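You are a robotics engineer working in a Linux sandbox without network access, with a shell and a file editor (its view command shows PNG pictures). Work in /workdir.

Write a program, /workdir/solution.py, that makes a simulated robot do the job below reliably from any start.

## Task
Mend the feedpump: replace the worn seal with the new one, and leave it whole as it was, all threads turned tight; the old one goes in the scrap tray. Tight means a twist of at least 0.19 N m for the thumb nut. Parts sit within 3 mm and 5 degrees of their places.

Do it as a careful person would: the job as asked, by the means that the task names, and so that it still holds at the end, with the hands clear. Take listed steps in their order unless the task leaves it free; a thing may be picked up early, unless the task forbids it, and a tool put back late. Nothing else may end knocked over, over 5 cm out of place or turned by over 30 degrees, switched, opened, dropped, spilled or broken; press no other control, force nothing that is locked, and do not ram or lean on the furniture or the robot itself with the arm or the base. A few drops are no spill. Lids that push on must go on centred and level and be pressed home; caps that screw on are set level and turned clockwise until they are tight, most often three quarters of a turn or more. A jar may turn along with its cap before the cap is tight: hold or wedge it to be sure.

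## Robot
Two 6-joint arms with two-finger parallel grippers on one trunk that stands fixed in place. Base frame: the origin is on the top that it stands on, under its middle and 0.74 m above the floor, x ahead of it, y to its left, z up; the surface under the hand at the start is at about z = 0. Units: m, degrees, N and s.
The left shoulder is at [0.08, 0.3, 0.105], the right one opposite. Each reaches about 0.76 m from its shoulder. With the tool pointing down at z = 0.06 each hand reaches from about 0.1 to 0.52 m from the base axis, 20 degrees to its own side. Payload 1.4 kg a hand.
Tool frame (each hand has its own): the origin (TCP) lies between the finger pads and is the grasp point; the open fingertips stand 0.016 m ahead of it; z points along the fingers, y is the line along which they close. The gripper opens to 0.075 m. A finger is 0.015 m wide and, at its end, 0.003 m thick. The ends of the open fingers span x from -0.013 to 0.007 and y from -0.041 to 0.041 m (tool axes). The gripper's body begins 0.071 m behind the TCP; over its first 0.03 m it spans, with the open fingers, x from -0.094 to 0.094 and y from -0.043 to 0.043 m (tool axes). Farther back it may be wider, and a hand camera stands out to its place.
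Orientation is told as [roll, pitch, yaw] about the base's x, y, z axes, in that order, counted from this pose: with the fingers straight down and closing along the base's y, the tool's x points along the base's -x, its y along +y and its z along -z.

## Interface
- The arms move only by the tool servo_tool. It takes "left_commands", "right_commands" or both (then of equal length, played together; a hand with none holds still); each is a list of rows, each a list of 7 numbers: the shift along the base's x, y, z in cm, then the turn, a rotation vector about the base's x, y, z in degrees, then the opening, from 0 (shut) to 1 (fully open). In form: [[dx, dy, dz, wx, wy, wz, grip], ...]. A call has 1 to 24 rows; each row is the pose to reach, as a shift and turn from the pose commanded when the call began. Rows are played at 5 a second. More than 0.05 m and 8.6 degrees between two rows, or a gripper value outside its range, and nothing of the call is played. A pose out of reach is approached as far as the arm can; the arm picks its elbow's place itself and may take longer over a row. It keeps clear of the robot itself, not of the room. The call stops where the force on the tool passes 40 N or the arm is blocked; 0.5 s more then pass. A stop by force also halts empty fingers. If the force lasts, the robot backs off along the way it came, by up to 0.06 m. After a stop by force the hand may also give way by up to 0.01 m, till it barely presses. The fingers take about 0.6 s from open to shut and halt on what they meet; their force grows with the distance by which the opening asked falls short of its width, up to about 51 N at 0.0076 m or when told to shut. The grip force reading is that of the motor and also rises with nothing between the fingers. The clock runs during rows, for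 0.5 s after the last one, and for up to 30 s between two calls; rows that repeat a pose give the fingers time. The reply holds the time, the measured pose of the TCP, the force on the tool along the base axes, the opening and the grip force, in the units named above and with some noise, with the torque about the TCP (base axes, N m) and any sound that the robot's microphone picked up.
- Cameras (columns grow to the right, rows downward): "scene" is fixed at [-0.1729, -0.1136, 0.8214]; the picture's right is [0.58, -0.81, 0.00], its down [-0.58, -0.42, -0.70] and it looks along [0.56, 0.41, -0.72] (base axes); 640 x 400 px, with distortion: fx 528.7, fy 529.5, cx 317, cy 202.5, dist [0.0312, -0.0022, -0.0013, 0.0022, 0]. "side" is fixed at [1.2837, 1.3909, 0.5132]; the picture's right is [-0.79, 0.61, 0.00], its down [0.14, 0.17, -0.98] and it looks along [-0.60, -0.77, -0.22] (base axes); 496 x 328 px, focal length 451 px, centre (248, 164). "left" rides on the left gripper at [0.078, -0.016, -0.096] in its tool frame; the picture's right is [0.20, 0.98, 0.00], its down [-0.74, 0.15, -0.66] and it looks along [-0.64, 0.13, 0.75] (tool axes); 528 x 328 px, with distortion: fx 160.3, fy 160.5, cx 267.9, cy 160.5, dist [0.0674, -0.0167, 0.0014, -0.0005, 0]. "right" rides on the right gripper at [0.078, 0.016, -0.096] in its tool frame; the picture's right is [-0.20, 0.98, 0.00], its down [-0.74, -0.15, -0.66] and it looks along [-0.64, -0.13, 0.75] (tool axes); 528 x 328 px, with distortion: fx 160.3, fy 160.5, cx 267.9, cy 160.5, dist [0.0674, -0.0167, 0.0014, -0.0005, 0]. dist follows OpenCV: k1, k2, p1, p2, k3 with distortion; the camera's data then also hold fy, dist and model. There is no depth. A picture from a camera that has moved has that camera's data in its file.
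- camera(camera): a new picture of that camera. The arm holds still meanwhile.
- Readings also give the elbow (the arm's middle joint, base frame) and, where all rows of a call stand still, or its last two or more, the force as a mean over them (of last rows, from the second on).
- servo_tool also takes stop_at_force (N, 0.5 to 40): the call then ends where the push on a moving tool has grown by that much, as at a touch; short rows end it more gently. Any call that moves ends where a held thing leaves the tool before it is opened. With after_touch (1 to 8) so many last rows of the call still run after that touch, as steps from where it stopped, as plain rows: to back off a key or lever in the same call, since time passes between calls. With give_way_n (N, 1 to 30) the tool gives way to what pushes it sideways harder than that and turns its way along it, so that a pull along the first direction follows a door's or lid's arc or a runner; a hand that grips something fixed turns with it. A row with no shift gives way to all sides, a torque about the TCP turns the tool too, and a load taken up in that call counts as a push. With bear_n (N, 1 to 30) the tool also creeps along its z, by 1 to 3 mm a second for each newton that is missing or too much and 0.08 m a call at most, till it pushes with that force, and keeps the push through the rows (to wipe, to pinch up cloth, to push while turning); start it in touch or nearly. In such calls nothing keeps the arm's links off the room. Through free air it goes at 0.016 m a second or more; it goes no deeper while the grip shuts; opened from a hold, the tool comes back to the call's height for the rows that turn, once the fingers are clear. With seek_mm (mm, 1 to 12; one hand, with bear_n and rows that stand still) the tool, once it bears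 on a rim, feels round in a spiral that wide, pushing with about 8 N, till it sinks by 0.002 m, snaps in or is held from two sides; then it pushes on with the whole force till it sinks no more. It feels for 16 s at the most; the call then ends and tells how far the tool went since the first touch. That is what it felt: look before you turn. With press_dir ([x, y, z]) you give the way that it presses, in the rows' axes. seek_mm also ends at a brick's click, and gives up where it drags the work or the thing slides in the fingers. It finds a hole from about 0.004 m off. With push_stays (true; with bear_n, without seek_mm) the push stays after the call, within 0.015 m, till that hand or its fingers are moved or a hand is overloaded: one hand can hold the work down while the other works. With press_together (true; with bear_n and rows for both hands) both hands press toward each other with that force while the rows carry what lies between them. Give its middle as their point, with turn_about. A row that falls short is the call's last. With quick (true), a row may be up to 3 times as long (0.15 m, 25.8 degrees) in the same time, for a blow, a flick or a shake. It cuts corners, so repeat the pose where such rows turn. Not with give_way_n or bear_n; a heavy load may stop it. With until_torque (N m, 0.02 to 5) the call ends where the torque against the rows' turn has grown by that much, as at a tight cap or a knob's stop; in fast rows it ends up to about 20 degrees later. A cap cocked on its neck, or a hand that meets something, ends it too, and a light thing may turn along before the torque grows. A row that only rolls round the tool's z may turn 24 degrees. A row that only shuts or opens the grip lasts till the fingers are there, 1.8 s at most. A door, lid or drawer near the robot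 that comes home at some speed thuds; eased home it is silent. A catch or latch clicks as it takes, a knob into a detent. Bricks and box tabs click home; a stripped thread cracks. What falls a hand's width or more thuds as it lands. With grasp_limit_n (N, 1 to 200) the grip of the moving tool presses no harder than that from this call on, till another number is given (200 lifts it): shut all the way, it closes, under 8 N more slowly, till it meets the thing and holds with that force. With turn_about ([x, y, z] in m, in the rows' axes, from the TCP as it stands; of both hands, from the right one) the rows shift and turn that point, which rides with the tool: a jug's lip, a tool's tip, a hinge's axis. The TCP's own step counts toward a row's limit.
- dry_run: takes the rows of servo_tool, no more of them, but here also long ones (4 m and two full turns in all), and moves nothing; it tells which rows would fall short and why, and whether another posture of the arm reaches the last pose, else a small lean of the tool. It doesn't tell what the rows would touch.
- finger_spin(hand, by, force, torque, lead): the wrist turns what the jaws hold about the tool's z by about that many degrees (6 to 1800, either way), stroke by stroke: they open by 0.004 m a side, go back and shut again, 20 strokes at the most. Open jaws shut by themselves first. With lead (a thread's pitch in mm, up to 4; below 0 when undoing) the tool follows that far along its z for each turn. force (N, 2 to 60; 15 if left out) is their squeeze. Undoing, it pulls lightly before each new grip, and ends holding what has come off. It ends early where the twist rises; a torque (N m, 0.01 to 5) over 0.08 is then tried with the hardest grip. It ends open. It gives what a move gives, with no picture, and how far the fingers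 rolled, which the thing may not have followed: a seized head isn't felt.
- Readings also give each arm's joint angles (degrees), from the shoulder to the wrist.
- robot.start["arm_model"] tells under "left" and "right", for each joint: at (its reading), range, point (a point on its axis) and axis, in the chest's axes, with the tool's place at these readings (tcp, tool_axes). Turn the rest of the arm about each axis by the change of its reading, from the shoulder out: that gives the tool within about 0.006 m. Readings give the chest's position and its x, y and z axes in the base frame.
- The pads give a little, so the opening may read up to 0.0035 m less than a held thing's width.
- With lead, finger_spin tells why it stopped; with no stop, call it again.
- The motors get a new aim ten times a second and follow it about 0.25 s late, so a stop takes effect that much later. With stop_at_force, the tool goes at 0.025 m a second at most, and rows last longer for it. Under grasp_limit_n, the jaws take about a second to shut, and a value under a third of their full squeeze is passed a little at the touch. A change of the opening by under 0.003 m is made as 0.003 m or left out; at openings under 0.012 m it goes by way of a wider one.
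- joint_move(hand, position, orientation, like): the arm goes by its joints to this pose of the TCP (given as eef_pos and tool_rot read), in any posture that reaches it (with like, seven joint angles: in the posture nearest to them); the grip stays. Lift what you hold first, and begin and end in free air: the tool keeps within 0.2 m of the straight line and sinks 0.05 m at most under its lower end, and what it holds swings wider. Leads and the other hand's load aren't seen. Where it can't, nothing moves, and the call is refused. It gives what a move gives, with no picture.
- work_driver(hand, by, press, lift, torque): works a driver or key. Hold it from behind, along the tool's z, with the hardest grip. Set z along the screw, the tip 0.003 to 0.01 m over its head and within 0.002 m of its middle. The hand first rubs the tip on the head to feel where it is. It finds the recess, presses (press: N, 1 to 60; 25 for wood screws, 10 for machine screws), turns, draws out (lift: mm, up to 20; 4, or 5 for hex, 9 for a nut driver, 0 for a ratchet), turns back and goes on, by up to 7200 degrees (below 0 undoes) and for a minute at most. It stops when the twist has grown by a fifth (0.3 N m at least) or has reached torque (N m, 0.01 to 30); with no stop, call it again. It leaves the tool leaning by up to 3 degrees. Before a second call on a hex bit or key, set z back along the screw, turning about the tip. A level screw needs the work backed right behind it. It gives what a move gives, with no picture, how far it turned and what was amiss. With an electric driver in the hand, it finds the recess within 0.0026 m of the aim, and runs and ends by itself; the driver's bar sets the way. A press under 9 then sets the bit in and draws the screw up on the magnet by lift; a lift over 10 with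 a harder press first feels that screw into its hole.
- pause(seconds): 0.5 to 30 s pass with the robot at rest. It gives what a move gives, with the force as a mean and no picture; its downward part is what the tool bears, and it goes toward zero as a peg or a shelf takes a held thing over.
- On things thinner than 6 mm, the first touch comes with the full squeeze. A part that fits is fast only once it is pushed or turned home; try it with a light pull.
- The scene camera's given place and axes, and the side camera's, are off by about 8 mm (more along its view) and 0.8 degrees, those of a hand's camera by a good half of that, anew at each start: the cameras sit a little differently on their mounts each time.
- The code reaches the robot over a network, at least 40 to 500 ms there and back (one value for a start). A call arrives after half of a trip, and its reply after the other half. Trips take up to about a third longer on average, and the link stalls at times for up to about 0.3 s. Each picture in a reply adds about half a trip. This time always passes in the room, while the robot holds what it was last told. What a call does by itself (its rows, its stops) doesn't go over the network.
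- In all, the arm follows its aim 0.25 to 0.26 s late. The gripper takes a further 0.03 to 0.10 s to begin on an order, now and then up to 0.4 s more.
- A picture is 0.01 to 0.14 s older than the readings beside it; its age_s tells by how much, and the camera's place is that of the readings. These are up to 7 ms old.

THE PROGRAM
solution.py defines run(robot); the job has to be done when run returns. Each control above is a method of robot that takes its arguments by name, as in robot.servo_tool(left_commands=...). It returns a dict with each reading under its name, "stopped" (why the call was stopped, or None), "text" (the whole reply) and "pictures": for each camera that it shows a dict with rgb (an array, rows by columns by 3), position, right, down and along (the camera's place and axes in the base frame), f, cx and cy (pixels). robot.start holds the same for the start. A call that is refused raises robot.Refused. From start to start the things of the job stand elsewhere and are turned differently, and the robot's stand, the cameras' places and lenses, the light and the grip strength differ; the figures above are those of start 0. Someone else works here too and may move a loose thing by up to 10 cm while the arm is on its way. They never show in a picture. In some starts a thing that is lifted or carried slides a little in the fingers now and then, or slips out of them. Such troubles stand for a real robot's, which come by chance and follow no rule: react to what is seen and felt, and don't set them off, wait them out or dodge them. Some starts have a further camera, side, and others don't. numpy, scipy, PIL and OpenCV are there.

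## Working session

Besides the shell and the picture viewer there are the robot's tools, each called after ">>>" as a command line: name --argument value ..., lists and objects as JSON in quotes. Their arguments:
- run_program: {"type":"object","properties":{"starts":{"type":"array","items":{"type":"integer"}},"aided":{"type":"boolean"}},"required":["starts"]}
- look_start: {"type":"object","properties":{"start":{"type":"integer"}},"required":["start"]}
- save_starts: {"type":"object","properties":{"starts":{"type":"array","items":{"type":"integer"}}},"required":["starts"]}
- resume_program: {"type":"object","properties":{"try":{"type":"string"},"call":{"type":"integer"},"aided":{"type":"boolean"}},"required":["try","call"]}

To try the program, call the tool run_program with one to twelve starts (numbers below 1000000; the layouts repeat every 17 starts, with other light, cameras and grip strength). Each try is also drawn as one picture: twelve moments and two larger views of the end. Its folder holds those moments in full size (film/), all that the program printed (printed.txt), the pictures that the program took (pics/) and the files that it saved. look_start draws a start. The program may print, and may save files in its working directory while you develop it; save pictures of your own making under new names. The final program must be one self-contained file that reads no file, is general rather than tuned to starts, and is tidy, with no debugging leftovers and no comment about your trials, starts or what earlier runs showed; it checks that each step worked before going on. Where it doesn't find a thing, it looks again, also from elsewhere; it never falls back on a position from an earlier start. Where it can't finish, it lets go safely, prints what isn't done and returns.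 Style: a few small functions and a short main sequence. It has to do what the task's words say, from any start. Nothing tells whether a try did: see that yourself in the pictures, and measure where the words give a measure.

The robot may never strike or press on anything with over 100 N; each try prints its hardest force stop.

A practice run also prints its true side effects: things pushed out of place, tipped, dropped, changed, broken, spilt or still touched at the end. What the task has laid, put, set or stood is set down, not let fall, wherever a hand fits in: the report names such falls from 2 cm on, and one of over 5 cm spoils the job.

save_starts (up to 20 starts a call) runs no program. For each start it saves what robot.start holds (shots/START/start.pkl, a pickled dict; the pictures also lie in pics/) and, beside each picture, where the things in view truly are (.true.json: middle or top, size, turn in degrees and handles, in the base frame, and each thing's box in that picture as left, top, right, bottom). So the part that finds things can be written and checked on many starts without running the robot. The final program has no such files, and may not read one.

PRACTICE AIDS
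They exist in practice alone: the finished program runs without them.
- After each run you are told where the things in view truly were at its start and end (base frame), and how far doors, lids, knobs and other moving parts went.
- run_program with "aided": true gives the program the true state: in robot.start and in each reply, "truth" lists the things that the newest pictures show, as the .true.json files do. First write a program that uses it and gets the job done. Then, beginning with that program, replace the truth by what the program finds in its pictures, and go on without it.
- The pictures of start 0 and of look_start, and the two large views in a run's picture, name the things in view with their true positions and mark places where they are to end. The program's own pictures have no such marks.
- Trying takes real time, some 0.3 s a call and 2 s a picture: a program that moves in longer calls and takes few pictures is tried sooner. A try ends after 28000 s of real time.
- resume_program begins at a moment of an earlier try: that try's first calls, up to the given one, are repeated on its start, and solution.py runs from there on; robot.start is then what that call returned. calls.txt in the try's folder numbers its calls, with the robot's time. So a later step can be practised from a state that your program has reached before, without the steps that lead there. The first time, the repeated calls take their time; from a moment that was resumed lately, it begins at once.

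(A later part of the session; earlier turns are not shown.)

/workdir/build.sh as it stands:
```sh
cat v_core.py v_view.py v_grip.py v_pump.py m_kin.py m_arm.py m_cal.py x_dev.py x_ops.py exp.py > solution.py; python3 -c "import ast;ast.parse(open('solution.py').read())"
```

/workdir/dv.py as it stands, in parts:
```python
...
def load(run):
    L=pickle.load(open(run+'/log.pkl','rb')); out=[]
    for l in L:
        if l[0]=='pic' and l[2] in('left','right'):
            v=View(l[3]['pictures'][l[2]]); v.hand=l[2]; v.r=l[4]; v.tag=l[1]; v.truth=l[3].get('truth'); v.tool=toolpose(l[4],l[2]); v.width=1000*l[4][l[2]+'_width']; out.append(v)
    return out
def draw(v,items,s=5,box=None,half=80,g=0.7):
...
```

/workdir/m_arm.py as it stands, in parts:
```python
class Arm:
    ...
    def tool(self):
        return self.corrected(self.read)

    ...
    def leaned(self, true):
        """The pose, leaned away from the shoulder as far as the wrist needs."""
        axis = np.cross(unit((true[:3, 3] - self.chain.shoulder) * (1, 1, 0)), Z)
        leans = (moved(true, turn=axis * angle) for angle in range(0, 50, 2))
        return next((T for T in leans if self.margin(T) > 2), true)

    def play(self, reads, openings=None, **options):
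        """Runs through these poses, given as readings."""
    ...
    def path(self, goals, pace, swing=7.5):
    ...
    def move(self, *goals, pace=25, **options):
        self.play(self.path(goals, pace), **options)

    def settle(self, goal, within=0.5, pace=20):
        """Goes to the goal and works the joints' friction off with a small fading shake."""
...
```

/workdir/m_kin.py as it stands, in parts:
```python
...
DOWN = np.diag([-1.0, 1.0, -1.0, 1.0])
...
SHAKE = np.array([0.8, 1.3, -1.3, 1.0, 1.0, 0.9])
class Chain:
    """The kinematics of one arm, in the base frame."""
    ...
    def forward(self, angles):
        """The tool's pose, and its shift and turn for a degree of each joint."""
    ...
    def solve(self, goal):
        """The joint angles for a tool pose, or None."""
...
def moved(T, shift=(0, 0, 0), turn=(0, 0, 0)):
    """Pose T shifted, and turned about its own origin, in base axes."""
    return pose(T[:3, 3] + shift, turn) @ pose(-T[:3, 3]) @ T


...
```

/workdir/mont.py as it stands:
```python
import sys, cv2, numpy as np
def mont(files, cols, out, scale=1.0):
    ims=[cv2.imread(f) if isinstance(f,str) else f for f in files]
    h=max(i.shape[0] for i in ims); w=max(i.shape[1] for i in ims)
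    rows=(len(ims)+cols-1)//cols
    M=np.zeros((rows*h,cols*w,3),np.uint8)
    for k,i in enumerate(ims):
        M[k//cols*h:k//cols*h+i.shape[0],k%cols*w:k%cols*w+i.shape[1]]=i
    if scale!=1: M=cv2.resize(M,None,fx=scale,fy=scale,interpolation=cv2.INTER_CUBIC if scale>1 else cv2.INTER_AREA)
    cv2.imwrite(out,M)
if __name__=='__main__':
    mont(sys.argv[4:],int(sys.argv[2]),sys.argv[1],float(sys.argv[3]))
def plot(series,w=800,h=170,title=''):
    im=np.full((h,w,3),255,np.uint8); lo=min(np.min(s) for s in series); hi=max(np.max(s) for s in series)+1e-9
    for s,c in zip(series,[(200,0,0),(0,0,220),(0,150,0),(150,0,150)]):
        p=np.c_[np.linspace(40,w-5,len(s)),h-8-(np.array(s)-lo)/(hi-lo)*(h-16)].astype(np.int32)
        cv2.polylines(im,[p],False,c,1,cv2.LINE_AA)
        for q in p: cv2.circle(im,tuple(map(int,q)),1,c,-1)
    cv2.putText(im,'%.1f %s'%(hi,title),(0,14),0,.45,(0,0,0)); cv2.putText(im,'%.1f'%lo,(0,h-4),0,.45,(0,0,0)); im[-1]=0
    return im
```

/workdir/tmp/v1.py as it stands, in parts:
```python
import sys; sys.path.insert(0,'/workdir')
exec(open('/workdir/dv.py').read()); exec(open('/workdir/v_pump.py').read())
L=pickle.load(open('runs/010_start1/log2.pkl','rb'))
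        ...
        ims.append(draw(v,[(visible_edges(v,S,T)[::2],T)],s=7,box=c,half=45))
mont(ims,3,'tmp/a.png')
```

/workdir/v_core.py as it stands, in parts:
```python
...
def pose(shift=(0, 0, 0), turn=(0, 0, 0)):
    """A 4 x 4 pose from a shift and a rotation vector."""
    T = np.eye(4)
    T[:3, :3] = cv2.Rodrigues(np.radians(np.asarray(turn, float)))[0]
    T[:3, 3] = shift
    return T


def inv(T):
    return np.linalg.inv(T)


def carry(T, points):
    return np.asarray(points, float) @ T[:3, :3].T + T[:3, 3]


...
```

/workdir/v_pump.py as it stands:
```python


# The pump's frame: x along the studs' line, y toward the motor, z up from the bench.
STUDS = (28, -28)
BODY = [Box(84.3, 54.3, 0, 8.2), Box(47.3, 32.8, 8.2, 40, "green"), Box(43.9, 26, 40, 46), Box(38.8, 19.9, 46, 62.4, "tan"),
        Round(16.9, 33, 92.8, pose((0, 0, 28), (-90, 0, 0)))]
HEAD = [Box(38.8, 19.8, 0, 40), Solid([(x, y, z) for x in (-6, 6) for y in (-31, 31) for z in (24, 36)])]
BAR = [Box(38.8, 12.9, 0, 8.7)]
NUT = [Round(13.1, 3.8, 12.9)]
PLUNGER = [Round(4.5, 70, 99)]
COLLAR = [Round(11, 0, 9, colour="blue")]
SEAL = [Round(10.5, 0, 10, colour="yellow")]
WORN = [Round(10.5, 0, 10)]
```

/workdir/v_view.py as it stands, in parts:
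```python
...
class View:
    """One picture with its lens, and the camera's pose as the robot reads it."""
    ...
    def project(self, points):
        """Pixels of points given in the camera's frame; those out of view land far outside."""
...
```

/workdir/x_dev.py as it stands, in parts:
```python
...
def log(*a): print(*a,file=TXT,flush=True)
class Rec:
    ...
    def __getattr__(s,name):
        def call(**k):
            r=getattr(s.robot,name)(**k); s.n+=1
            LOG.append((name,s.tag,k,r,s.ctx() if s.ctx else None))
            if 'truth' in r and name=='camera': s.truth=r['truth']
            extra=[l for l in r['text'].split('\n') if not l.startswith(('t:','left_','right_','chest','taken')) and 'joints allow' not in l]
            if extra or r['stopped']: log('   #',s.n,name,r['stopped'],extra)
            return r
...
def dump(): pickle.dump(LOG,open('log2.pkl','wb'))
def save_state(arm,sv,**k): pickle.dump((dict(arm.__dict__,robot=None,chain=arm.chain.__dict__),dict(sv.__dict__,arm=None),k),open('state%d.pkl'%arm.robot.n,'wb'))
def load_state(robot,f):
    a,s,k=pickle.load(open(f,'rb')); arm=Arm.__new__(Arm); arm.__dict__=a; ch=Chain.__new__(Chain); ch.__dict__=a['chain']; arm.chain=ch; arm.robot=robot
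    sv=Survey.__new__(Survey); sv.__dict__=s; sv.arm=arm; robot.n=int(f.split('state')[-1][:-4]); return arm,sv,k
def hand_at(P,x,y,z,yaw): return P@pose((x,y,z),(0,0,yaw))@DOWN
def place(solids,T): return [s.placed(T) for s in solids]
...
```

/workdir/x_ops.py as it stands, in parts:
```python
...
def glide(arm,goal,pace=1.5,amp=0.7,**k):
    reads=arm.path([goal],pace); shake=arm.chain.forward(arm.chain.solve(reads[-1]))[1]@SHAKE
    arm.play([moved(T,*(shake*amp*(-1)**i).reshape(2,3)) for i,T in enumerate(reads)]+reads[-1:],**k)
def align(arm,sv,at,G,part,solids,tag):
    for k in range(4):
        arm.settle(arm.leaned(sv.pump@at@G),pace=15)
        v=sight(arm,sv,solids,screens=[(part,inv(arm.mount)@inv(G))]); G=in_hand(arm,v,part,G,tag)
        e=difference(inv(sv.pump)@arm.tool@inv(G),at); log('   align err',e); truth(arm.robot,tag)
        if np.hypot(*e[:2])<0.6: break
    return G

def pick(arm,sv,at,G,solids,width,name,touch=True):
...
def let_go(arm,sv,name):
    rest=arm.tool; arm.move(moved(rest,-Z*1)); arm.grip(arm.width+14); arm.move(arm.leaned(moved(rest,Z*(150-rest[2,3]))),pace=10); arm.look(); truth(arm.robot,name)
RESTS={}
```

```bash
cd /workdir && cut -c1-200 runs/012_start1/log.txt | grep -v "support ring"
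```

```text
253 down t 552.3 [  3.97  -0.97 111.14] [  -3.01   -1.7  -179.78] F [-1.6, 2.2, 17.1] T [0.15, -0.08, -0.01] w 19.6 56.2
   truth [('new seal', [0.225, 0.229, 0.01], 165.0, 90)]
260   locate collar q=0.83 [-1.12 -1.6  -0.   -0.    0.    0.  ]
264   locate collar q=0.74 [ 0.23  0.48  0.    0.   -0.    0.  ]
265 touch t 574.9 [114.55 -87.42  16.07] [  0.01   0.65 179.83] F [-1.8, 0.0, 6.9] T [0.34, -0.06, -0.01] w 36.7 0.1
   dz -0.9274550348269806
267 shut t 579.1 [113.05 -88.03  17.31] [   0.02    0.06 -179.86] F [-0.6, -0.1, -0.6] T [0.0, 0.02, 0.02] w 20.6 56.1
269   in hand  q=0.70 shift in tool [-0.56 -0.23 -0.  ] turn [-0. -0. -0.]
   truth []
274   sight q=0.70 change [-0.01 -0.14 -0.02  0.11  0.   -0.01] bias [ 0.21 -0.39  0.17  0.2   0.09  0.04]
274   in hand seal collar q=0.80 shift in tool [-0.27 -0.26 -0.  ] turn [-0.  0. -0.]
   align err [ 0.06  0.81  0.23  0.02  0.04 -0.07]
   truth [('seal collar', [0.322, 0.201, 0.107], -135.0, 0)]
276   sight q=0.71 change [ 0.12  0.21  0.05 -0.04  0.02 -0.05] bias [ 0.26 -0.52  0.23  0.23  0.08 -0.  ]
276   in hand seal collar q=0.80 shift in tool [-0.1   0.05 -0.  ] turn [-0. -0.  0.]
   align err [ 0.52 -0.31 -0.12 -0.23 -0.12 -0.05]
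   truth [('seal collar', [0.321, 0.202, 0.106], -135.0, 0)]
278   sight q=0.69 change [-0.73 -0.39 -0.02 -0.03 -0.06  0.17] bias [0.44 0.19 0.21 0.18 0.14 0.15]
278   in hand seal collar q=0.77 shift in tool [ 0.11  0.01 -0.  ] turn [-0. -0.  0.]
   align err [ 0.46  0.24 -0.16 -0.16 -0.03  0.07]
   truth [('seal collar', [0.321, 0.202, 0.106], -135.0, 0)]
279 z=94 is 96.0 t 602.7 [  2.6   -1.43 113.25] [ -0.1    0.23 179.95] F [-2.6, 1.1, -0.2] T [-0.02, -0.05, 0.02] w 20.6 55.8
280 z=87 is 95.8 t 604.6 [  2.46  -1.28 113.06] [  -0.59   -0.09 -179.73] F [0.4, 0.4, 4.8] T [0.09, -0.02, 0.03] w 20.6 56.4
   truth [('seal collar', [0.319, 0.202, 0.1], -135.0, 1)]
282 z=72 is 75.5 t 607.8 [ 0.85 -0.   92.7 ] [  -0.39   -0.18 -179.64] F [-0.4, -0.3, 0.5] T [-0.02, -0.02, 0.04] w 20.6 56.0
   truth [('seal collar', [0.321, 0.201, 0.075], -135.0, 0)]
289   locate pump head q=0.77 [ 4.08  2.67 -0.   -0.   -0.   -0.18]
291   locate pump head q=0.66 [-0.5   0.04  0.    0.   -0.    0.58]
295 shut t 632.4 [  57.74 -119.01   34.58] [  -0.02  -19.94 -179.34] F [0.0, 0.3, 0.5] T [-0.02, 0.02, -0.02] w 39.9 56.1
297   in hand  q=0.80 shift in tool [-0.48 -0.59  0.  ] turn [-0.3  -0.31  0.26]
   truth [('pump head', [0.206, 0.267, 0.029], -135.0, 2)]
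302   sight q=0.72 change [ 1.25 -1.72 -0.47 -0.95  0.12  0.09] bias [-1.57  0.51 -0.28  0.88  0.71  0.23]
302   in hand pump head q=0.83 shift in tool [ 0.24 -0.02 -0.  ] turn [ 0.12  0.19 -0.05]
   align err [  6.68 -22.51  -6.06  -5.04  -1.05   0.24]
   truth [('pump head', [0.302, 0.213, 0.14], -135.0, 5)]
306   sight q=0.70 change [-0.96 -2.2   0.26 -0.65  0.24 -0.18] bias [-2.27  2.87  0.01  1.45  0.87  0.04]
306   in hand pump head q=0.84 shift in tool [ 0.05  0.03 -0.  ] turn [-0.01  0.01 -0.04]
   align err [  0.54 -22.39  -8.78  -4.9   -0.12   0.34]
   truth [('pump head', [0.307, 0.217, 0.137], -135.0, 4)]
   # 307 servo_tool stopped in row 13 (left hand): the arm was blocked; the commanded pose is now the measured one ['stops so far: 1', 'stopped in row 13 (left hand): the arm was blocked; the commande
   # 308 servo_tool None ['stops so far: 1']
   # 309 servo_tool None ['stops so far: 1']
310   sight q=0.72 change [-0.3   1.73 -0.06  0.4   0.03  0.13] bias [-0.62  2.02 -0.01  1.1   0.41  0.14]
310   in hand pump head q=0.81 shift in tool [ 0.03 -0.06  0.  ] turn [ 0.12 -0.05 -0.09]
   align err [  4.48 -23.01 -12.04  -5.61  -1.23   0.47]
   truth [('pump head', [0.304, 0.215, 0.134], -135.0, 5)]
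   # 311 servo_tool None ['stops so far: 1']
   # 312 servo_tool None ['stops so far: 1']
   # 313 servo_tool stopped in row 13 (left hand): the arm was blocked; the commanded pose is now the measured one ['stops so far: 2', 'stopped in row 13 (left hand): the arm was blocked; the commande
314   sight q=0.71 change [ 2.76 -3.3   0.36 -0.81 -0.39  0.11] bias [-4.61  2.66  0.29  1.32  1.09  0.21]
314   in hand pump head q=0.83 shift in tool [-0.    0.07 -0.  ] turn [ 0.07  0.06 -0.09]
   align err [  9.24 -33.01 -12.35  -7.5   -2.18   0.39]
   truth [('pump head', [0.3, 0.215, 0.133], -135.0, 6)]
   # 315 servo_tool None ['stops so far: 2']
   # 316 servo_tool None ['stops so far: 2']
316 z=119 is 108.2 t 685.2 [ 36.65 -24.96 143.69] [  6.   -17.32 178.78] F [-5.4, 3.0, -4.2] T [-0.07, 0.08, 0.19] w 39.9 55.8
   # 317 servo_tool None ['stops so far: 2']
317 z=112 is 107.7 t 687.0 [ 36.65 -24.97 143.28] [  5.6  -17.34 178.88] F [-5.2, 1.1, 2.4] T [-0.07, 0.05, 0.27] w 39.9 55.5
   truth [('pump head', [0.3, 0.212, 0.127], -135.0, 5)]
   # 319 servo_tool None ['stops so far: 2']
319 z=100 is 106.9 t 689.6 [ 37.   -25.17 142.17] [  3.53 -18.16 179.5 ] F [-7.9, 4.7, 8.1] T [-0.21, -0.1, 0.26] w 39.9 55.9
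   # 320 servo_tool None ['stops so far: 2']
320 z=88 is 105.5 t 692.1 [ 37.21 -25.37 140.66] [  2.35 -18.63 179.81] F [-9.3, 3.2, 14.6] T [-0.14, -0.14, 0.2] w 39.9 55.9
   # 321 servo_tool None ['stops so far: 2']
321 z=76 is 102.8 t 694.7 [ 37.28 -25.7  137.76] [  1.67 -19.06 179.91] F [-9.2, 4.6, 22.6] T [-0.19, -0.17, 0.33] w 39.9 55.9
   # 322 servo_tool None ['stops so far: 2']
322 z=64 is 101.5 t 697.4 [ 37.7  -26.54 136.33] [   0.57  -19.33 -179.77] F [-11.8, 4.8, 30.6] T [-0.17, -0.27, 0.42] w 39.9 56.5
   # 323 servo_tool stopped in row 8 (left hand): the force on the tool passed its limit at 41 N (the readings are from after the stop); the commanded pose is now the measured one ['stops so far: 3, t
323 z=54 is 98.3 t 699.9 [ 41.46 -41.34 133.51] [  3.46 -18.46 179.29] F [1.0, 0.3, -2.6] T [0.02, 0.13, -0.05] w 39.9 55.9
   # 324 servo_tool None ['stops so far: 3, the hardest at 41 N']
   # 325 servo_tool None ['heard: thud', 'stops so far: 3, the hardest at 41 N']
   # 326 servo_tool None ['heard: thud', 'stops so far: 3, the hardest at 41 N']
   truth [('pump head', [0.219, 0.265, 0.027], -101.0, 64)]
   # 328 servo_tool None ['stops so far: 3, the hardest at 41 N']
   # 329 servo_tool None ['stops so far: 3, the hardest at 41 N']
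   # 330 servo_tool None ['stops so far: 3, the hardest at 41 N']
331   locate clamp bar q=0.86 [-5.95  5.75 -0.   -0.    0.    0.81]
   # 332 servo_tool None ['stops so far: 3, the hardest at 41 N']
333   locate clamp bar q=0.82 [ 0.46 -1.5   0.   -0.   -0.    0.1 ]
   # 334 servo_tool None ['stops so far: 3, the hardest at 41 N']
   # 335 servo_tool None ['stops so far: 3, the hardest at 41 N']
   # 336 servo_tool None ['stops so far: 3, the hardest at 41 N']
   # 337 servo_tool None ['stops so far: 3, the hardest at 41 N']
337 shut t 726.8 [ -66.05 -117.45   18.74] [  -0.11  -15.07 -178.82] F [-0.1, -0.5, 0.2] T [0.02, 0.0, -0.05] w 24.8 56.0
   # 338 servo_tool None ['stops so far: 3, the hardest at 41 N']
339   in hand  q=0.87 shift in tool [-1.38  0.78 -0.  ] turn [-0.   -0.54  0.33]
   truth [('clamp bar', [0.295, 0.334, 0.02], -135.0, 1)]
   # 340 servo_tool None ['stops so far: 3, the hardest at 41 N']
   # 341 servo_tool None ['stops so far: 3, the hardest at 41 N']
   # 342 servo_tool None ['stops so far: 3, the hardest at 41 N']
   # 343 servo_tool None ['stops so far: 3, the hardest at 41 N']
344   sight q=0.56 change [-0.91  5.3  -0.44  1.75 -0.05 -0.28] bias [-0.16 -0.48 -0.15  0.06 -0.06 -0.05]
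344   in hand clamp bar q=0.82 shift in tool [-0.01  0.09  0.  ] turn [-0.1  -0.18 -0.16]
   align err [-0.49  5.17 -0.98  1.56  0.13 -0.2 ]
   truth [('clamp bar', [0.325, 0.199, 0.131], -135.0, 1)]
   # 345 servo_tool None ['stops so far: 3, the hardest at 41 N']
346   sight q=0.60 change [ 0.45  0.16 -0.16  0.21 -0.07 -0.16] bias [-0.25 -0.88 -0.28 -0.09 -0.14 -0.2 ]
346   in hand clamp bar q=0.83 shift in tool [0.01 0.01 0.  ] turn [-0.05 -0.06 -0.01]
   align err [ 1.64  0.74 -0.19  0.22 -0.24 -0.16]
   truth [('clamp bar', [0.321, 0.2, 0.132], -135.0, 2)]
   # 347 servo_tool None ['stops so far: 3, the hardest at 41 N']
   # 348 servo_tool None ['stops so far: 3, the hardest at 41 N']
   # 349 servo_tool None ['stops so far: 3, the hardest at 41 N']
350   sight q=0.61 change [ 0.2  -0.8  -0.32  0.14  0.06 -0.04] bias [-0.78 -0.44 -0.55 -0.1  -0.26 -0.22]
350   in hand clamp bar q=0.84 shift in tool [-0.02 -0.    0.  ] turn [-0.03  0.04  0.  ]
   align err [ 0.15  0.35 -0.97 -0.09 -0.2   0.19]
   truth [('clamp bar', [0.322, 0.201, 0.131], -135.0, 2)]
   # 351 servo_tool None ['stops so far: 3, the hardest at 41 N']
351 z=119 is 120.9 t 755.7 [  9.26  -0.7  139.33] [  -0.51  -14.45 -179.3 ] F [0.3, 0.6, -0.9] T [0.0, 0.02, -0.02] w 24.8 55.9
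   # 352 servo_tool None ['stops so far: 3, the hardest at 41 N']
352 z=112 is 114.4 t 757.5 [  9.45  -0.3  132.93] [  -0.32  -14.34 -179.4 ] F [0.5, -0.4, 0.4] T [-0.04, 0.01, -0.01] w 24.8 56.2
   truth [('clamp bar', [0.322, 0.201, 0.119], -134.0, 2)]
   # 354 servo_tool None ['stops so far: 3, the hardest at 41 N']
354 z=94 is 95.7 t 761.1 [  9.04  -0.85 114.21] [  -0.61  -14.26 -179.6 ] F [1.4, -0.2, -0.1] T [0.04, 0.02, -0.03] w 24.8 56.1
   # 355 servo_tool None ['stops so far: 3, the hardest at 41 N']
   # 356 servo_tool None ['stops so far: 3, the hardest at 41 N']
   # 357 servo_tool None ['stops so far: 3, the hardest at 41 N']
   truth [('clamp bar', [0.321, 0.202, 0.101], -135.0, 0)]
   # 359 servo_tool None ['stops so far: 3, the hardest at 41 N']
   # 360 servo_tool None ['stops so far: 3, the hardest at 41 N']
361   locate thumb nut q=0.55 [ 0.72 -0.77  0.   -0.   -0.   -0.  ]
   # 362 servo_tool None ['stops so far: 3, the hardest at 41 N']
   # 363 servo_tool None ['stops so far: 3, the hardest at 41 N']
364   locate thumb nut q=0.57 [-0.03 -0.49  0.    0.    0.    0.  ]
   # 365 servo_tool None ['stops so far: 3, the hardest at 41 N']
365 touch t 781.8 [-135.25  -18.96   17.68] [ 0.23 -0.13 90.16] F [4.6, -0.7, 6.0] T [0.13, 0.0, -0.04] w 38.8 0.0
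   dz 0.684279283764166
   # 366 servo_tool None ['stops so far: 3, the hardest at 41 N']
   # 367 servo_tool None ['stops so far: 3, the hardest at 41 N']
   # 368 servo_tool None ['stops so far: 3, the hardest at 41 N']
   # 369 servo_tool None ['stops so far: 3, the hardest at 41 N']
369 shut t 792.4 [-134.48  -18.73   18.45] [-0.08  0.06 89.96] F [-1.5, 0.8, 0.2] T [0.01, 0.0, 0.01] w 24.5 56.0
   # 370 servo_tool None ['stops so far: 3, the hardest at 41 N']
371   in hand  q=0.65 shift in tool [ 0.98  0.12 -0.  ] turn [-0. -0.  0.]
   truth [('thumb nut', [0.444, 0.272, 0.007], 85.0, 0), ('thumb nut', [0.403, 0.312, 0.018], 84.0, 1)]
   # 372 servo_tool None ['stops so far: 3, the hardest at 41 N']
   # 373 servo_tool None ['stops so far: 3, the hardest at 41 N']
   # 374 servo_tool None ['stops so far: 3, the hardest at 41 N']
   # 375 servo_tool None ['stops so far: 3, the hardest at 41 N']
376   sight q=0.65 change [-1.34  0.33  0.97 -0.3  -0.39  0.14] bias [ 0.27  0.21  0.42 -0.11  0.22 -0.07]
376   in hand thumb nut q=0.66 shift in tool [-0.    0.11 -0.  ] turn [-0.  0. -0.]
   align err [-1.76  0.98  1.55 -0.08 -0.41  0.09]
   truth [('thumb nut', [0.444, 0.272, 0.007], 85.0, 0), ('thumb nut', [0.303, 0.182, 0.134], 84.0, 0)]
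   # 377 servo_tool None ['stops so far: 3, the hardest at 41 N']
   # 378 servo_tool None ['stops so far: 3, the hardest at 41 N']
   # 379 servo_tool None ['stops so far: 3, the hardest at 41 N']
380   sight q=0.64 change [ 0.24 -0.4  -0.41 -0.1  -0.12 -0.07] bias [-0.16  0.27  0.03 -0.08  0.36 -0.13]
380   in hand thumb nut q=0.61 shift in tool [-0.02 -0.    0.  ] turn [-0.  0. -0.]
   align err [-0.55  0.64 -1.11 -0.25 -0.16 -0.25]
   truth [('thumb nut', [0.444, 0.272, 0.007], 85.0, 0), ('thumb nut', [0.302, 0.181, 0.132], 84.0, 0)]
   # 381 servo_tool None ['stops so far: 3, the hardest at 41 N']
   # 382 servo_tool None ['stops so far: 3, the hardest at 41 N']
383   sight q=0.64 change [ 0.14 -0.2   0.24 -0.04  0.03 -0.  ] bias [-0.34  0.25  0.28 -0.    0.35 -0.12]
383   in hand thumb nut q=0.60 shift in tool [ 0.01  0.04 -0.  ] turn [-0.  0. -0.]
   align err [-0.04  0.17  0.31 -0.17 -0.05  0.29]
   truth [('thumb nut', [0.444, 0.272, 0.007], 85.0, 0), ('thumb nut', [0.301, 0.181, 0.133], 85.0, 0)]
   # 384 servo_tool None ['stops so far: 3, the hardest at 41 N']
384 z=120 is 121.8 t 824.7 [ 28.42   0.48 138.57] [ 0.09 -0.05 89.84] F [0.1, 0.1, -0.2] T [0.01, -0.02, 0.05] w 24.5 55.7
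   truth [('thumb nut', [0.444, 0.272, 0.007], 85.0, 0), ('thumb nut', [0.301, 0.182, 0.127], 84.0, 1)]
   # 386 servo_tool None ['stops so far: 3, the hardest at 41 N']
386 z=115 is 117.8 t 826.5 [ 27.84   0.78 134.58] [ 0.1  -0.24 89.64] F [-0.8, 0.3, 1.3] T [0.11, -0.04, -0.03] w 24.5 56.1
   truth [('thumb nut', [0.444, 0.272, 0.007], 85.0, 0), ('thumb nut', [0.302, 0.182, 0.123], 85.0, 0)]
   # 388 servo_tool None ['stops so far: 3, the hardest at 41 N']
388 z=110 is 117.5 t 828.4 [ 28.34   1.01 134.3 ] [ 0.35 -1.03 89.54] F [1.1, -0.1, 5.3] T [-0.02, 0.04, -0.06] w 24.1 55.8
   truth [('thumb nut', [0.444, 0.272, 0.007], 85.0, 0), ('thumb nut', [0.302, 0.182, 0.123], 85.0, 0)]
```

```bash
cd /workdir
cat > tmp/lay.py <<'E'
import sys; sys.path.insert(0,'/workdir')
exec(open('/workdir/dv.py').read())
def grip_pose(x,z,yaw,lean=0): return pose((x,0,z),(0,0,yaw))@DOWN@pose(turn=-lean*Y)@pose(-16*Z)
for s in range(17):
    st=pickle.load(open(f'shots/{s}/start.pkl','rb')); tr={}
    for f in glob.glob(f'shots/{s}/pics/*.true.json'):
        j=json.load(open(f)); j=j if isinstance(j,list) else [v for v in j.values() if isinstance(v,list)][0]
        for t in j: tr[t['name']]=t
    t=tr.get('wash block') or tr['pump head']; P=pose((t['centre'][0]*1000,t['centre'][1]*1000,0),(0,0,t['yaw']))
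    ch=Chain(st,'right' if s==15 else 'left')
    def m(T):
        q=ch.solve(T); return -99 if q is None else min((q-ch.range[:,0]).min(),(ch.range[:,1]-q).min())
    rel=lambda n:carry(inv(P),np.array(tr[n]['centre'])*1000)[:2].round() if n in tr else None
    print(s,P[:2,3].round(),'seal',rel('new seal'),'leaf',rel('leaflet'),round(tr['leaflet']['yaw']-t['yaw']) if 'leaflet' in tr else '','sh',carry(inv(P),ch.shoulder)[:2].round(),'nutv',[round(m(P@pose((x,0,130),(0,0,120))@DOWN)) for x in(28,-28)],
      'head',[round(m(P@pose(Z*132)@grip_pose(*g))) for g in [(21,19,180,20),(27,3,180,20),(22,3,180,30),(21,19,180,30)]],'bar',[round(m(P@pose(Z*128)@grip_pose(*g))) for g in [(4,2,180,15),(4,2,180,25)]])
print(tr['leaflet'],ch.range,ch.shoulder)
E
python3 tmp/lay.py
```

```text
0 [392. 272.] seal [ 23. 112.] leaf [ 66. 320.] -17 sh [ 215. -255.] nutv [8, 4] head [14, 17, 23, 20] bar [16, 23]
1 [322. 202.] seal [-179.  -71.] leaf [ 28. 317.] -9 sh [ 116. -254.] nutv [11, 10] head [8, 11, 12, 9] bar [13, 15]
2 [322. 202.] seal [-119.  -89.] leaf [-45. 335.] 13 sh [ 116. -255.] nutv [11, 10] head [8, 11, 12, 9] bar [13, 15]
3 [357. 237.] seal [-145.  -32.] leaf [-55. 281.] -11 sh [ 166. -254.] nutv [10, 8] head [11, 15, 18, 15] bar [15, 19]
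4 [322. 202.] seal [-131.   90.] leaf [ -4. 293.] -3 sh [ 116. -255.] nutv [11, 10] head [8, 11, 12, 9] bar [13, 15]
5 [322. 202.] seal [-105.   37.] leaf [ 34. 294.] -10 sh [ 116. -255.] nutv [11, 10] head [8, 11, 12, 9] bar [13, 15]
6 [392. 272.] seal [ 54. -91.] leaf [-70. 380.] 3 sh [ 215. -254.] nutv [8, 4] head [14, 17, 23, 20] bar [16, 23]
7 [322. 202.] seal [ 95. -25.] leaf [-98. 343.] -5 sh [ 116. -255.] nutv [11, 10] head [8, 11, 12, 9] bar [13, 15]
8 [357. 308.] seal [ -51. -112.] leaf [113. 321.] 8 sh [ 216. -204.] nutv [10, 8] head [16, 19, 25, 22] bar [18, 25]
9 [322. 202.] seal [-146.   84.] leaf [ 11. 336.] -10 sh [ 116. -255.] nutv [11, 10] head [8, 11, 12, 9] bar [13, 15]
10 [322. 343.] seal [ 24. -76.] leaf [ 81. 247.] 19 sh [ 216. -155.] nutv [11, 10] head [17, 20, 26, 23] bar [19, 26]
11 [357. 237.] seal [-286.  -76.] leaf [ 74. 282.] 20 sh [ 166. -255.] nutv [10, 8] head [11, 15, 18, 15] bar [15, 19]
12 [357. 237.] seal [-142. -169.] leaf [-83. 387.] 1 sh [ 166. -254.] nutv [10, 8] head [11, 15, 18, 15] bar [15, 19]
13 [322. 202.] seal [-37.  66.] leaf [-31. 344.] 13 sh [ 116. -255.] nutv [11, 10] head [8, 11, 12, 9] bar [13, 15]
14 [286. 166.] seal [-141.  126.] leaf [-106.  378.] 1 sh [  65. -254.] nutv [11, 11] head [4, 7, 6, 2] bar [10, 10]
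15 [235. -80.] seal [-234.  -13.] leaf [ 25. 329.] 10 sh [ 220. -175.] nutv [11, 9] head [17, 20, 26, 23] bar [19, 26]
16 [357. 237.] seal [-128.  -19.] leaf [-30. 249.] -9 sh [ 165. -254.] nutv [10, 8] head [11, 15, 18, 15] bar [15, 19]
{'name': 'leaflet', 'centre': [0.554, 0.082, 0.133], 'size': [0.42, 0.193, 0.265], 'yaw': -144.0, 'tilt': 0, 'foot_top_z': [0.0, 0.265], 'box': [-2, -12, 239, 335]} [[-148.  173.]
 [ -88.  118.]
 [   2.  175.]
 [ -88.   88.]
 [   2.  178.]
 [-118.  118.]] [ 60.1 300.    0. ]
```

```bash
cd /workdir && cat > tmp/t.py <<'E'
import sys; sys.path.insert(0,'/workdir')
exec(open('/workdir/dv.py').read())
def grip_pose(x,z,yaw,lean=0): return pose((x,0,z),(0,0,yaw))@DOWN@pose(turn=-lean*Y)@pose(-16*Z)
a,s,k=pickle.load(open('runs/011_start1/state251.pkl','rb'))
print(a['offsets'],a['bias'],len(s['sightings']))
ch=Chain.__new__(Chain); ch.__dict__=a['chain']; P=s['pump']
for g,z in [((21,19,180,20),127),((27,3,180,20),127),((22,3,180,30),127),((22,3,180,40),127),((0,0,120,0),114),((0,0,120,0),127)]:
    print(g,ch.solve(P@pose(Z*z)@grip_pose(*g)),ch.solve(P@pose(Z*z)@grip_pose(*g))-a['offsets'])
P=pose((392,272,0),(0,0,-135))
for z in (128,130,135,145):
  print(z,[ch.solve(P@pose((-28,0,z),(0,0,y))@DOWN)[3].round(1) for y in (20,80,140,200,250)])
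print(ch.points,ch.axes,ch.at,ch.tool)
E
python3 tmp/t.py; grep -h "joint angles" runs/012_start1/printed.txt | head -2
```

```text
[ 0.15 -0.51  0.11 -0.76  1.2  -1.78] [ 0.34 -0.56  0.19  0.29  0.19  0.05] 36
(21, 19, 180, 20) [ 27.65  -2.19  97.49  78.78 109.13  72.43] [ 27.51  -1.68  97.38  79.55 107.93  74.21]
(27, 3, 180, 20) [ 28.9   -2.83 101.74  75.59 109.25  73.74] [ 28.75  -2.32 101.64  76.36 108.05  75.52]
(22, 3, 180, 30) [ 34.67  -4.19 104.49  74.23 119.53  79.  ] [ 34.52  -3.68 104.38  74.99 118.33  80.77]
(22, 3, 180, 40) [ 41.39  -4.13 107.09  74.67 129.94  86.31] [ 41.25  -3.62 106.98  75.43 128.73  88.08]
(0, 0, 120, 0) [18.74 11.7  90.53 77.78 89.99  4.52] [18.59 12.21 90.42 78.54 88.79  6.3 ]
(0, 0, 120, 0) [18.74 11.85 87.38 80.77 89.99  4.52] [18.59 12.36 87.27 81.53 88.79  6.3 ]
128 [np.float64(77.9), np.float64(81.4), np.float64(83.3), np.float64(80.6), np.float64(77.8)]
130 [np.float64(78.4), np.float64(81.8), np.float64(83.8), np.float64(81.1), np.float64(78.3)]
135 [np.float64(79.5), np.float64(83.1), np.float64(85.0), np.float64(82.2), np.float64(79.4)]
145 [np.float64(81.8), np.float64(85.5), np.float64(87.6), np.float64(84.7), np.float64(81.7)]
[[ 59.9 299.8  64.1]
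 [ 79.9 299.6 105. ]
 [191.9 298.6 344.1]
 [443.7 296.3 359.2]
 [482.5 296.  284.8]
 [442.6 296.  249.9]] [[ 0.    0.   -1.  ]
 [ 0.01  1.    0.  ]
 [ 0.01  1.    0.  ]
 [ 0.01  1.    0.  ]
 [ 1.   -0.01 -0.01]
 [ 0.01  0.01  1.  ]] [ 0.51 25.11 75.23 80.23 89.45  0.69] [[ -1.    -0.    -0.01 397.3 ]
 [ -0.     1.    -0.01 294.7 ]
 [  0.01  -0.01  -1.   119.3 ]
 [  0.     0.     0.     1.  ]]
```

```bash
cd /workdir
cat > tmp/v2.py <<'E'
import sys; sys.path.insert(0,'/workdir')
exec(open('/workdir/dv.py').read()); exec(open('/workdir/v_pump.py').read())
L=pickle.load(open('runs/011_start1/log2.pkl','rb'))
ims=[]
for i,(name,tag,k,r,ctx) in enumerate(L):
    if name=='camera' and i+161 in (180,188,193,200,209,217,222,227,230,236,251,263):
        v=View(r['pictures']['left']); tool,P,mnt,w=ctx
        T=inv(mnt)
        c=v.project(carry(T,[0,0,22]))
        if i+161 in(193,222): c=v.project(carry(inv(tool@mnt)@P,[0,0,80]))
        im=draw(v,[(np.zeros((1,6)),T)],s=6,box=c,half=36); cv2.putText(im,str(i+161),(5,20),0,.7,(0,0,255),2); ims.append(im)
print([i+161 for i,l in enumerate(L) if l[0]=='camera'])
mont(ims,4,'tmp/a.png')
E
python3 tmp/v2.py
```

```text
[165, 169, 171, 179, 180, 183, 188, 191, 193, 196, 200, 202, 208, 209, 212, 217, 220, 222, 227, 230, 236, 241, 245, 248, 251, 253, 255, 257, 259, 261, 263]
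```

View /workdir/tmp/a.png

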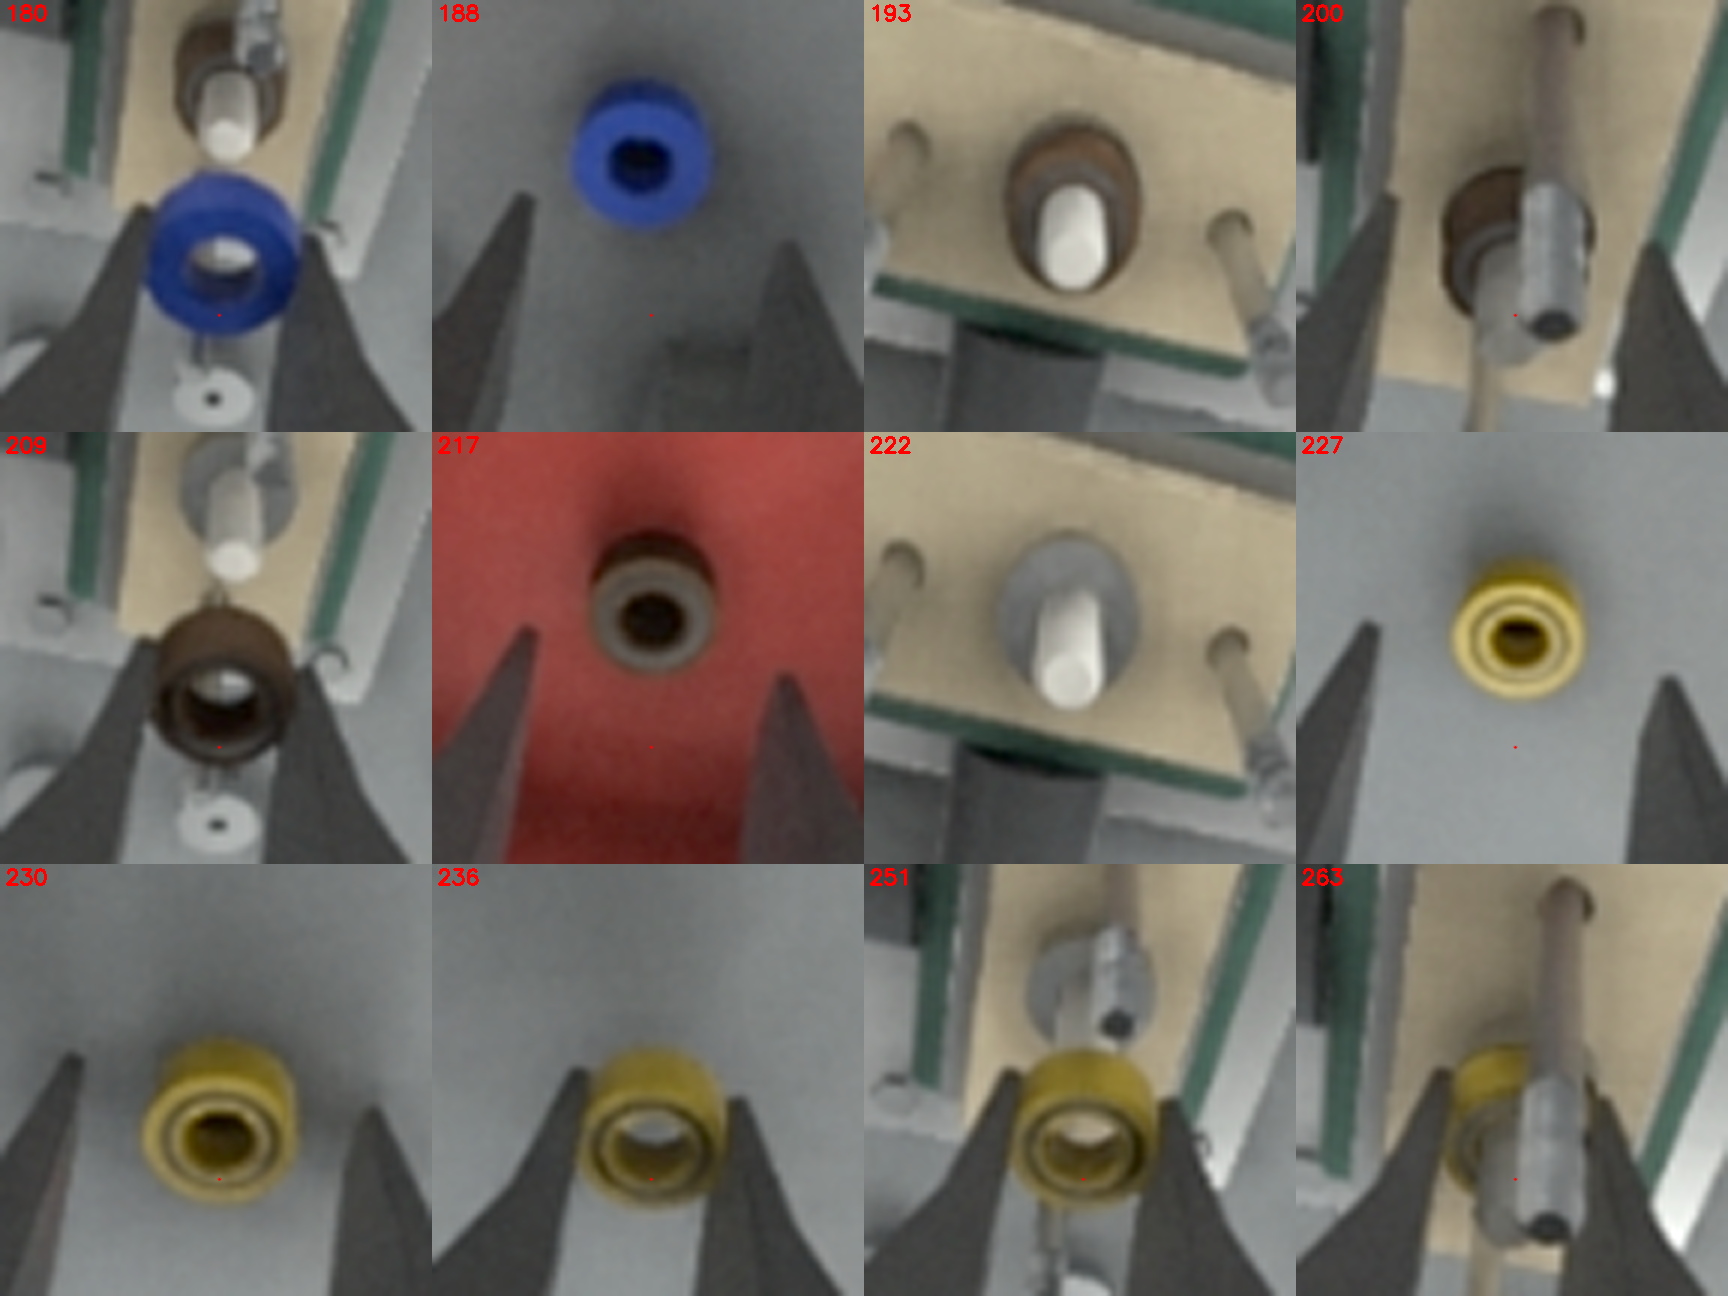

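```bash
cd /workdir && python3 - <<'E'
s=open('/workdir/x_dev.py').read()
s=s.replace("'taken')) and","'taken','stops so far')) and").replace("robot.n=int(f.split('state')[-1][:-4]);","robot.n=int(f.split('state')[-1][:-4]) if n is None else n;").replace("def load_state(robot,f):","def load_state(robot,f,n=None):")
open('/workdir/x_dev.py','w').write(s)
s=open('/workdir/x_ops.py').read()
s+='''
def shake(arm,goal,pace=20,size=1.0):
    reads=arm.path([goal],pace); sh=arm.chain.forward(arm.chain.solve(reads[-1]))[1]@SHAKE*size
    arm.play(reads[:-1]+[moved(reads[-1],*(sh*(1-k/10)*(-1)**k).reshape(2,3)) for k in range(11)])
def part_at(arm,sv,G): return (inv(sv.pump)@arm.tool@inv(G))[:3,3]
def capture(arm,sv,x,top,G,offsets,depth=7):
    for o in offsets:
        arm.settle(sv.pump@pose((x+o[0],o[1],top+2.5))@G); a=part_at(arm,sv,G)
        shake(arm,sv.pump@pose((x+o[0],o[1],top-depth))@G); b=part_at(arm,sv,G)
        log(arm.robot.n,o,a,'->',b,arm.force,'IN' if b[2]<top-3.5 else 'STUCK')
        arm.move(sv.pump@pose((x+o[0],o[1],top+6))@G,pace=5)
def insert(arm,sv,at,top,G,part,solids,name):
    arm.settle(arm.leaned(moved(arm.tool,Z*(138+G[2,3]-arm.tool[2,3]))),within=3); arm.move(arm.leaned(sv.pump@pose((at[0,3],0,138))@G))
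    G=align(arm,sv,pose((at[0,3],0,top+3)),G,part,solids,name)
    save_state(arm,sv,rests=RESTS,G=G)
    return G
def seat(arm,sv,at,top,G):
    for o in [(0,0),(1.5,0),(-1.5,0),(0,1.5),(0,-1.5),(3,0),(-3,0)]:
        shake(arm,sv.pump@pose((at[0,3]+o[0],o[1],top-7))@G); b=part_at(arm,sv,G); log(arm.robot.n,'seat',o,b,arm.force)
        if b[2]<top-3.5: break
    else: raise Exception('stuck')
    glide(arm,sv.pump@pose(-6*Z)@at@G,pace=3); log(arm.robot.n,'seated',part_at(arm,sv,G),arm.force)
    if part_at(arm,sv,G)[2]>at[2,3]+3: raise Exception('not home')
'''
open('/workdir/x_ops.py','w').write(s)
E
cat > exp.py <<'E'
def run(robot):
    robot=Rec(robot)
    try: main(robot)
    finally: dump()
OFF=[(0,0),(1,0),(-1,0),(0,1),(0,-1),(2,0),(-2,0),(0,2),(0,-2),(3,0),(-3,0),(0,3),(0,-3)]
def main(robot):
    arm,sv,ex=load_state(robot,'/workdir/runs/011_start1/state251.pkl'); RESTS.update(ex['rests'])
    robot.ctx=lambda:(arm.tool,sv.pump,arm.mount,arm.width)
    G=grip_pose(0,1.3,180,0); G=align(arm,sv,pose(Z*100),G,SEAL,BODY,'new seal')
    capture(arm,sv,0,96.5,G,OFF)
    arm.settle(sv.pump@pose(Z*99)@G); seat(arm,sv,pose(Z*70),96.5,G); let_go(arm,sv,'new seal')
    G=grip_pose(0,1,180,0)
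    G=pick(arm,sv,sv.pump@pose((111,-88.5,0)),G,COLLAR,22,'collar')
    G=insert(arm,sv,pose(Z*80),96.5,G,COLLAR,BODY,'seal collar'); seat(arm,sv,pose(Z*80),96.5,G); let_go(arm,sv,'seal collar')
    G=grip_pose(27,3,180,20)
    G=pick(arm,sv,sv.pump@pose((35,-120,0)),G,HEAD,40,'pump head',False)
    G=insert(arm,sv,pose(Z*62.2),124,G,HEAD,BODY,'pump head'); capture(arm,sv,0,124,G,OFF[:9])
    arm.settle(sv.pump@pose(Z*127)@G); seat(arm,sv,pose(Z*62.2),124,G); let_go(arm,sv,'pump head')
    S=BODY+place(HEAD,pose(Z*62.2))
    G=grip_pose(4,3.5,180,15)
    G=pick(arm,sv,sv.pump@pose((-75,-110,0)),G,BAR,26,'clamp bar',False)
    G=insert(arm,sv,pose(Z*102.1),124,G,BAR,S,'clamp bar'); seat(arm,sv,pose(Z*102.1),124,G); let_go(arm,sv,'clamp bar')
    S=S+place(BAR,pose(Z*102.1))
    G=grip_pose(0,1,90,0)
    G=pick(arm,sv,sv.pump@pose((-135,-20,0)),G,NUT,26,'thumb nut')
    G=insert(arm,sv,pose((28,0,117.5)),124,G,NUT,S,'thumb nut'); capture(arm,sv,28,124,G,OFF)
    arm.settle(sv.pump@pose((28,0,127))@G); seat(arm,sv,pose((28,0,117.5)),124,G)
    save_state(arm,sv,rests=RESTS,G=G)
E
sh build.sh
```

```text
(no output)
```

>>> resume_program --try "011_start1" --call 251 --aided true

```text
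start 1: the program ran to its end; ended at 1196 s after 278 calls; force stops 0; side effects: pmp nut is still touched; picture: runs/013_start1/film.png
truly, at the start (base frame, m): wash block middle [0.322, 0.202, 0.054], turned -135.0 degrees; new seal middle [0.398, 0.379, 0.005], turned -47.0 degrees; pump head middle [0.322, 0.202, 0.082], turned -135.0 degrees; clamp bar middle [0.322, 0.202, 0.107], turned -135.0 degrees; thumb nut middle [0.342, 0.221, 0.117], turned -135.0 degrees; thumb nut middle [0.302, 0.182, 0.117], turned -135.0 degrees; pmp scrap top [0.18, 0.06, 0.004], turned -135.0 degrees; scrap tray middle [0.18, 0.06, 0.013], turned -135.0 degrees; leaflet middle [0.526, -0.042, 0.133], turned -144.0 degrees
truly, at the end (base frame, m): wash block middle [0.321, 0.202, 0.054], turned -135.0 degrees; pump head middle [0.322, 0.202, 0.082], turned -135.0 degrees; clamp bar middle [0.321, 0.201, 0.107], turned -135.0 degrees; thumb nut middle [0.444, 0.272, 0.007], turned 85.0 degrees; thumb nut middle [0.302, 0.182, 0.123], turned 87.0 degrees; worn seal middle [0.183, 0.059, 0.009], turned -134.0 degrees; pmp scrap top [0.18, 0.06, 0.004], turned -135.0 degrees; scrap tray middle [0.18, 0.06, 0.013], turned -135.0 degrees; leaflet middle [0.526, -0.042, 0.133], turned -144.0 degrees
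```

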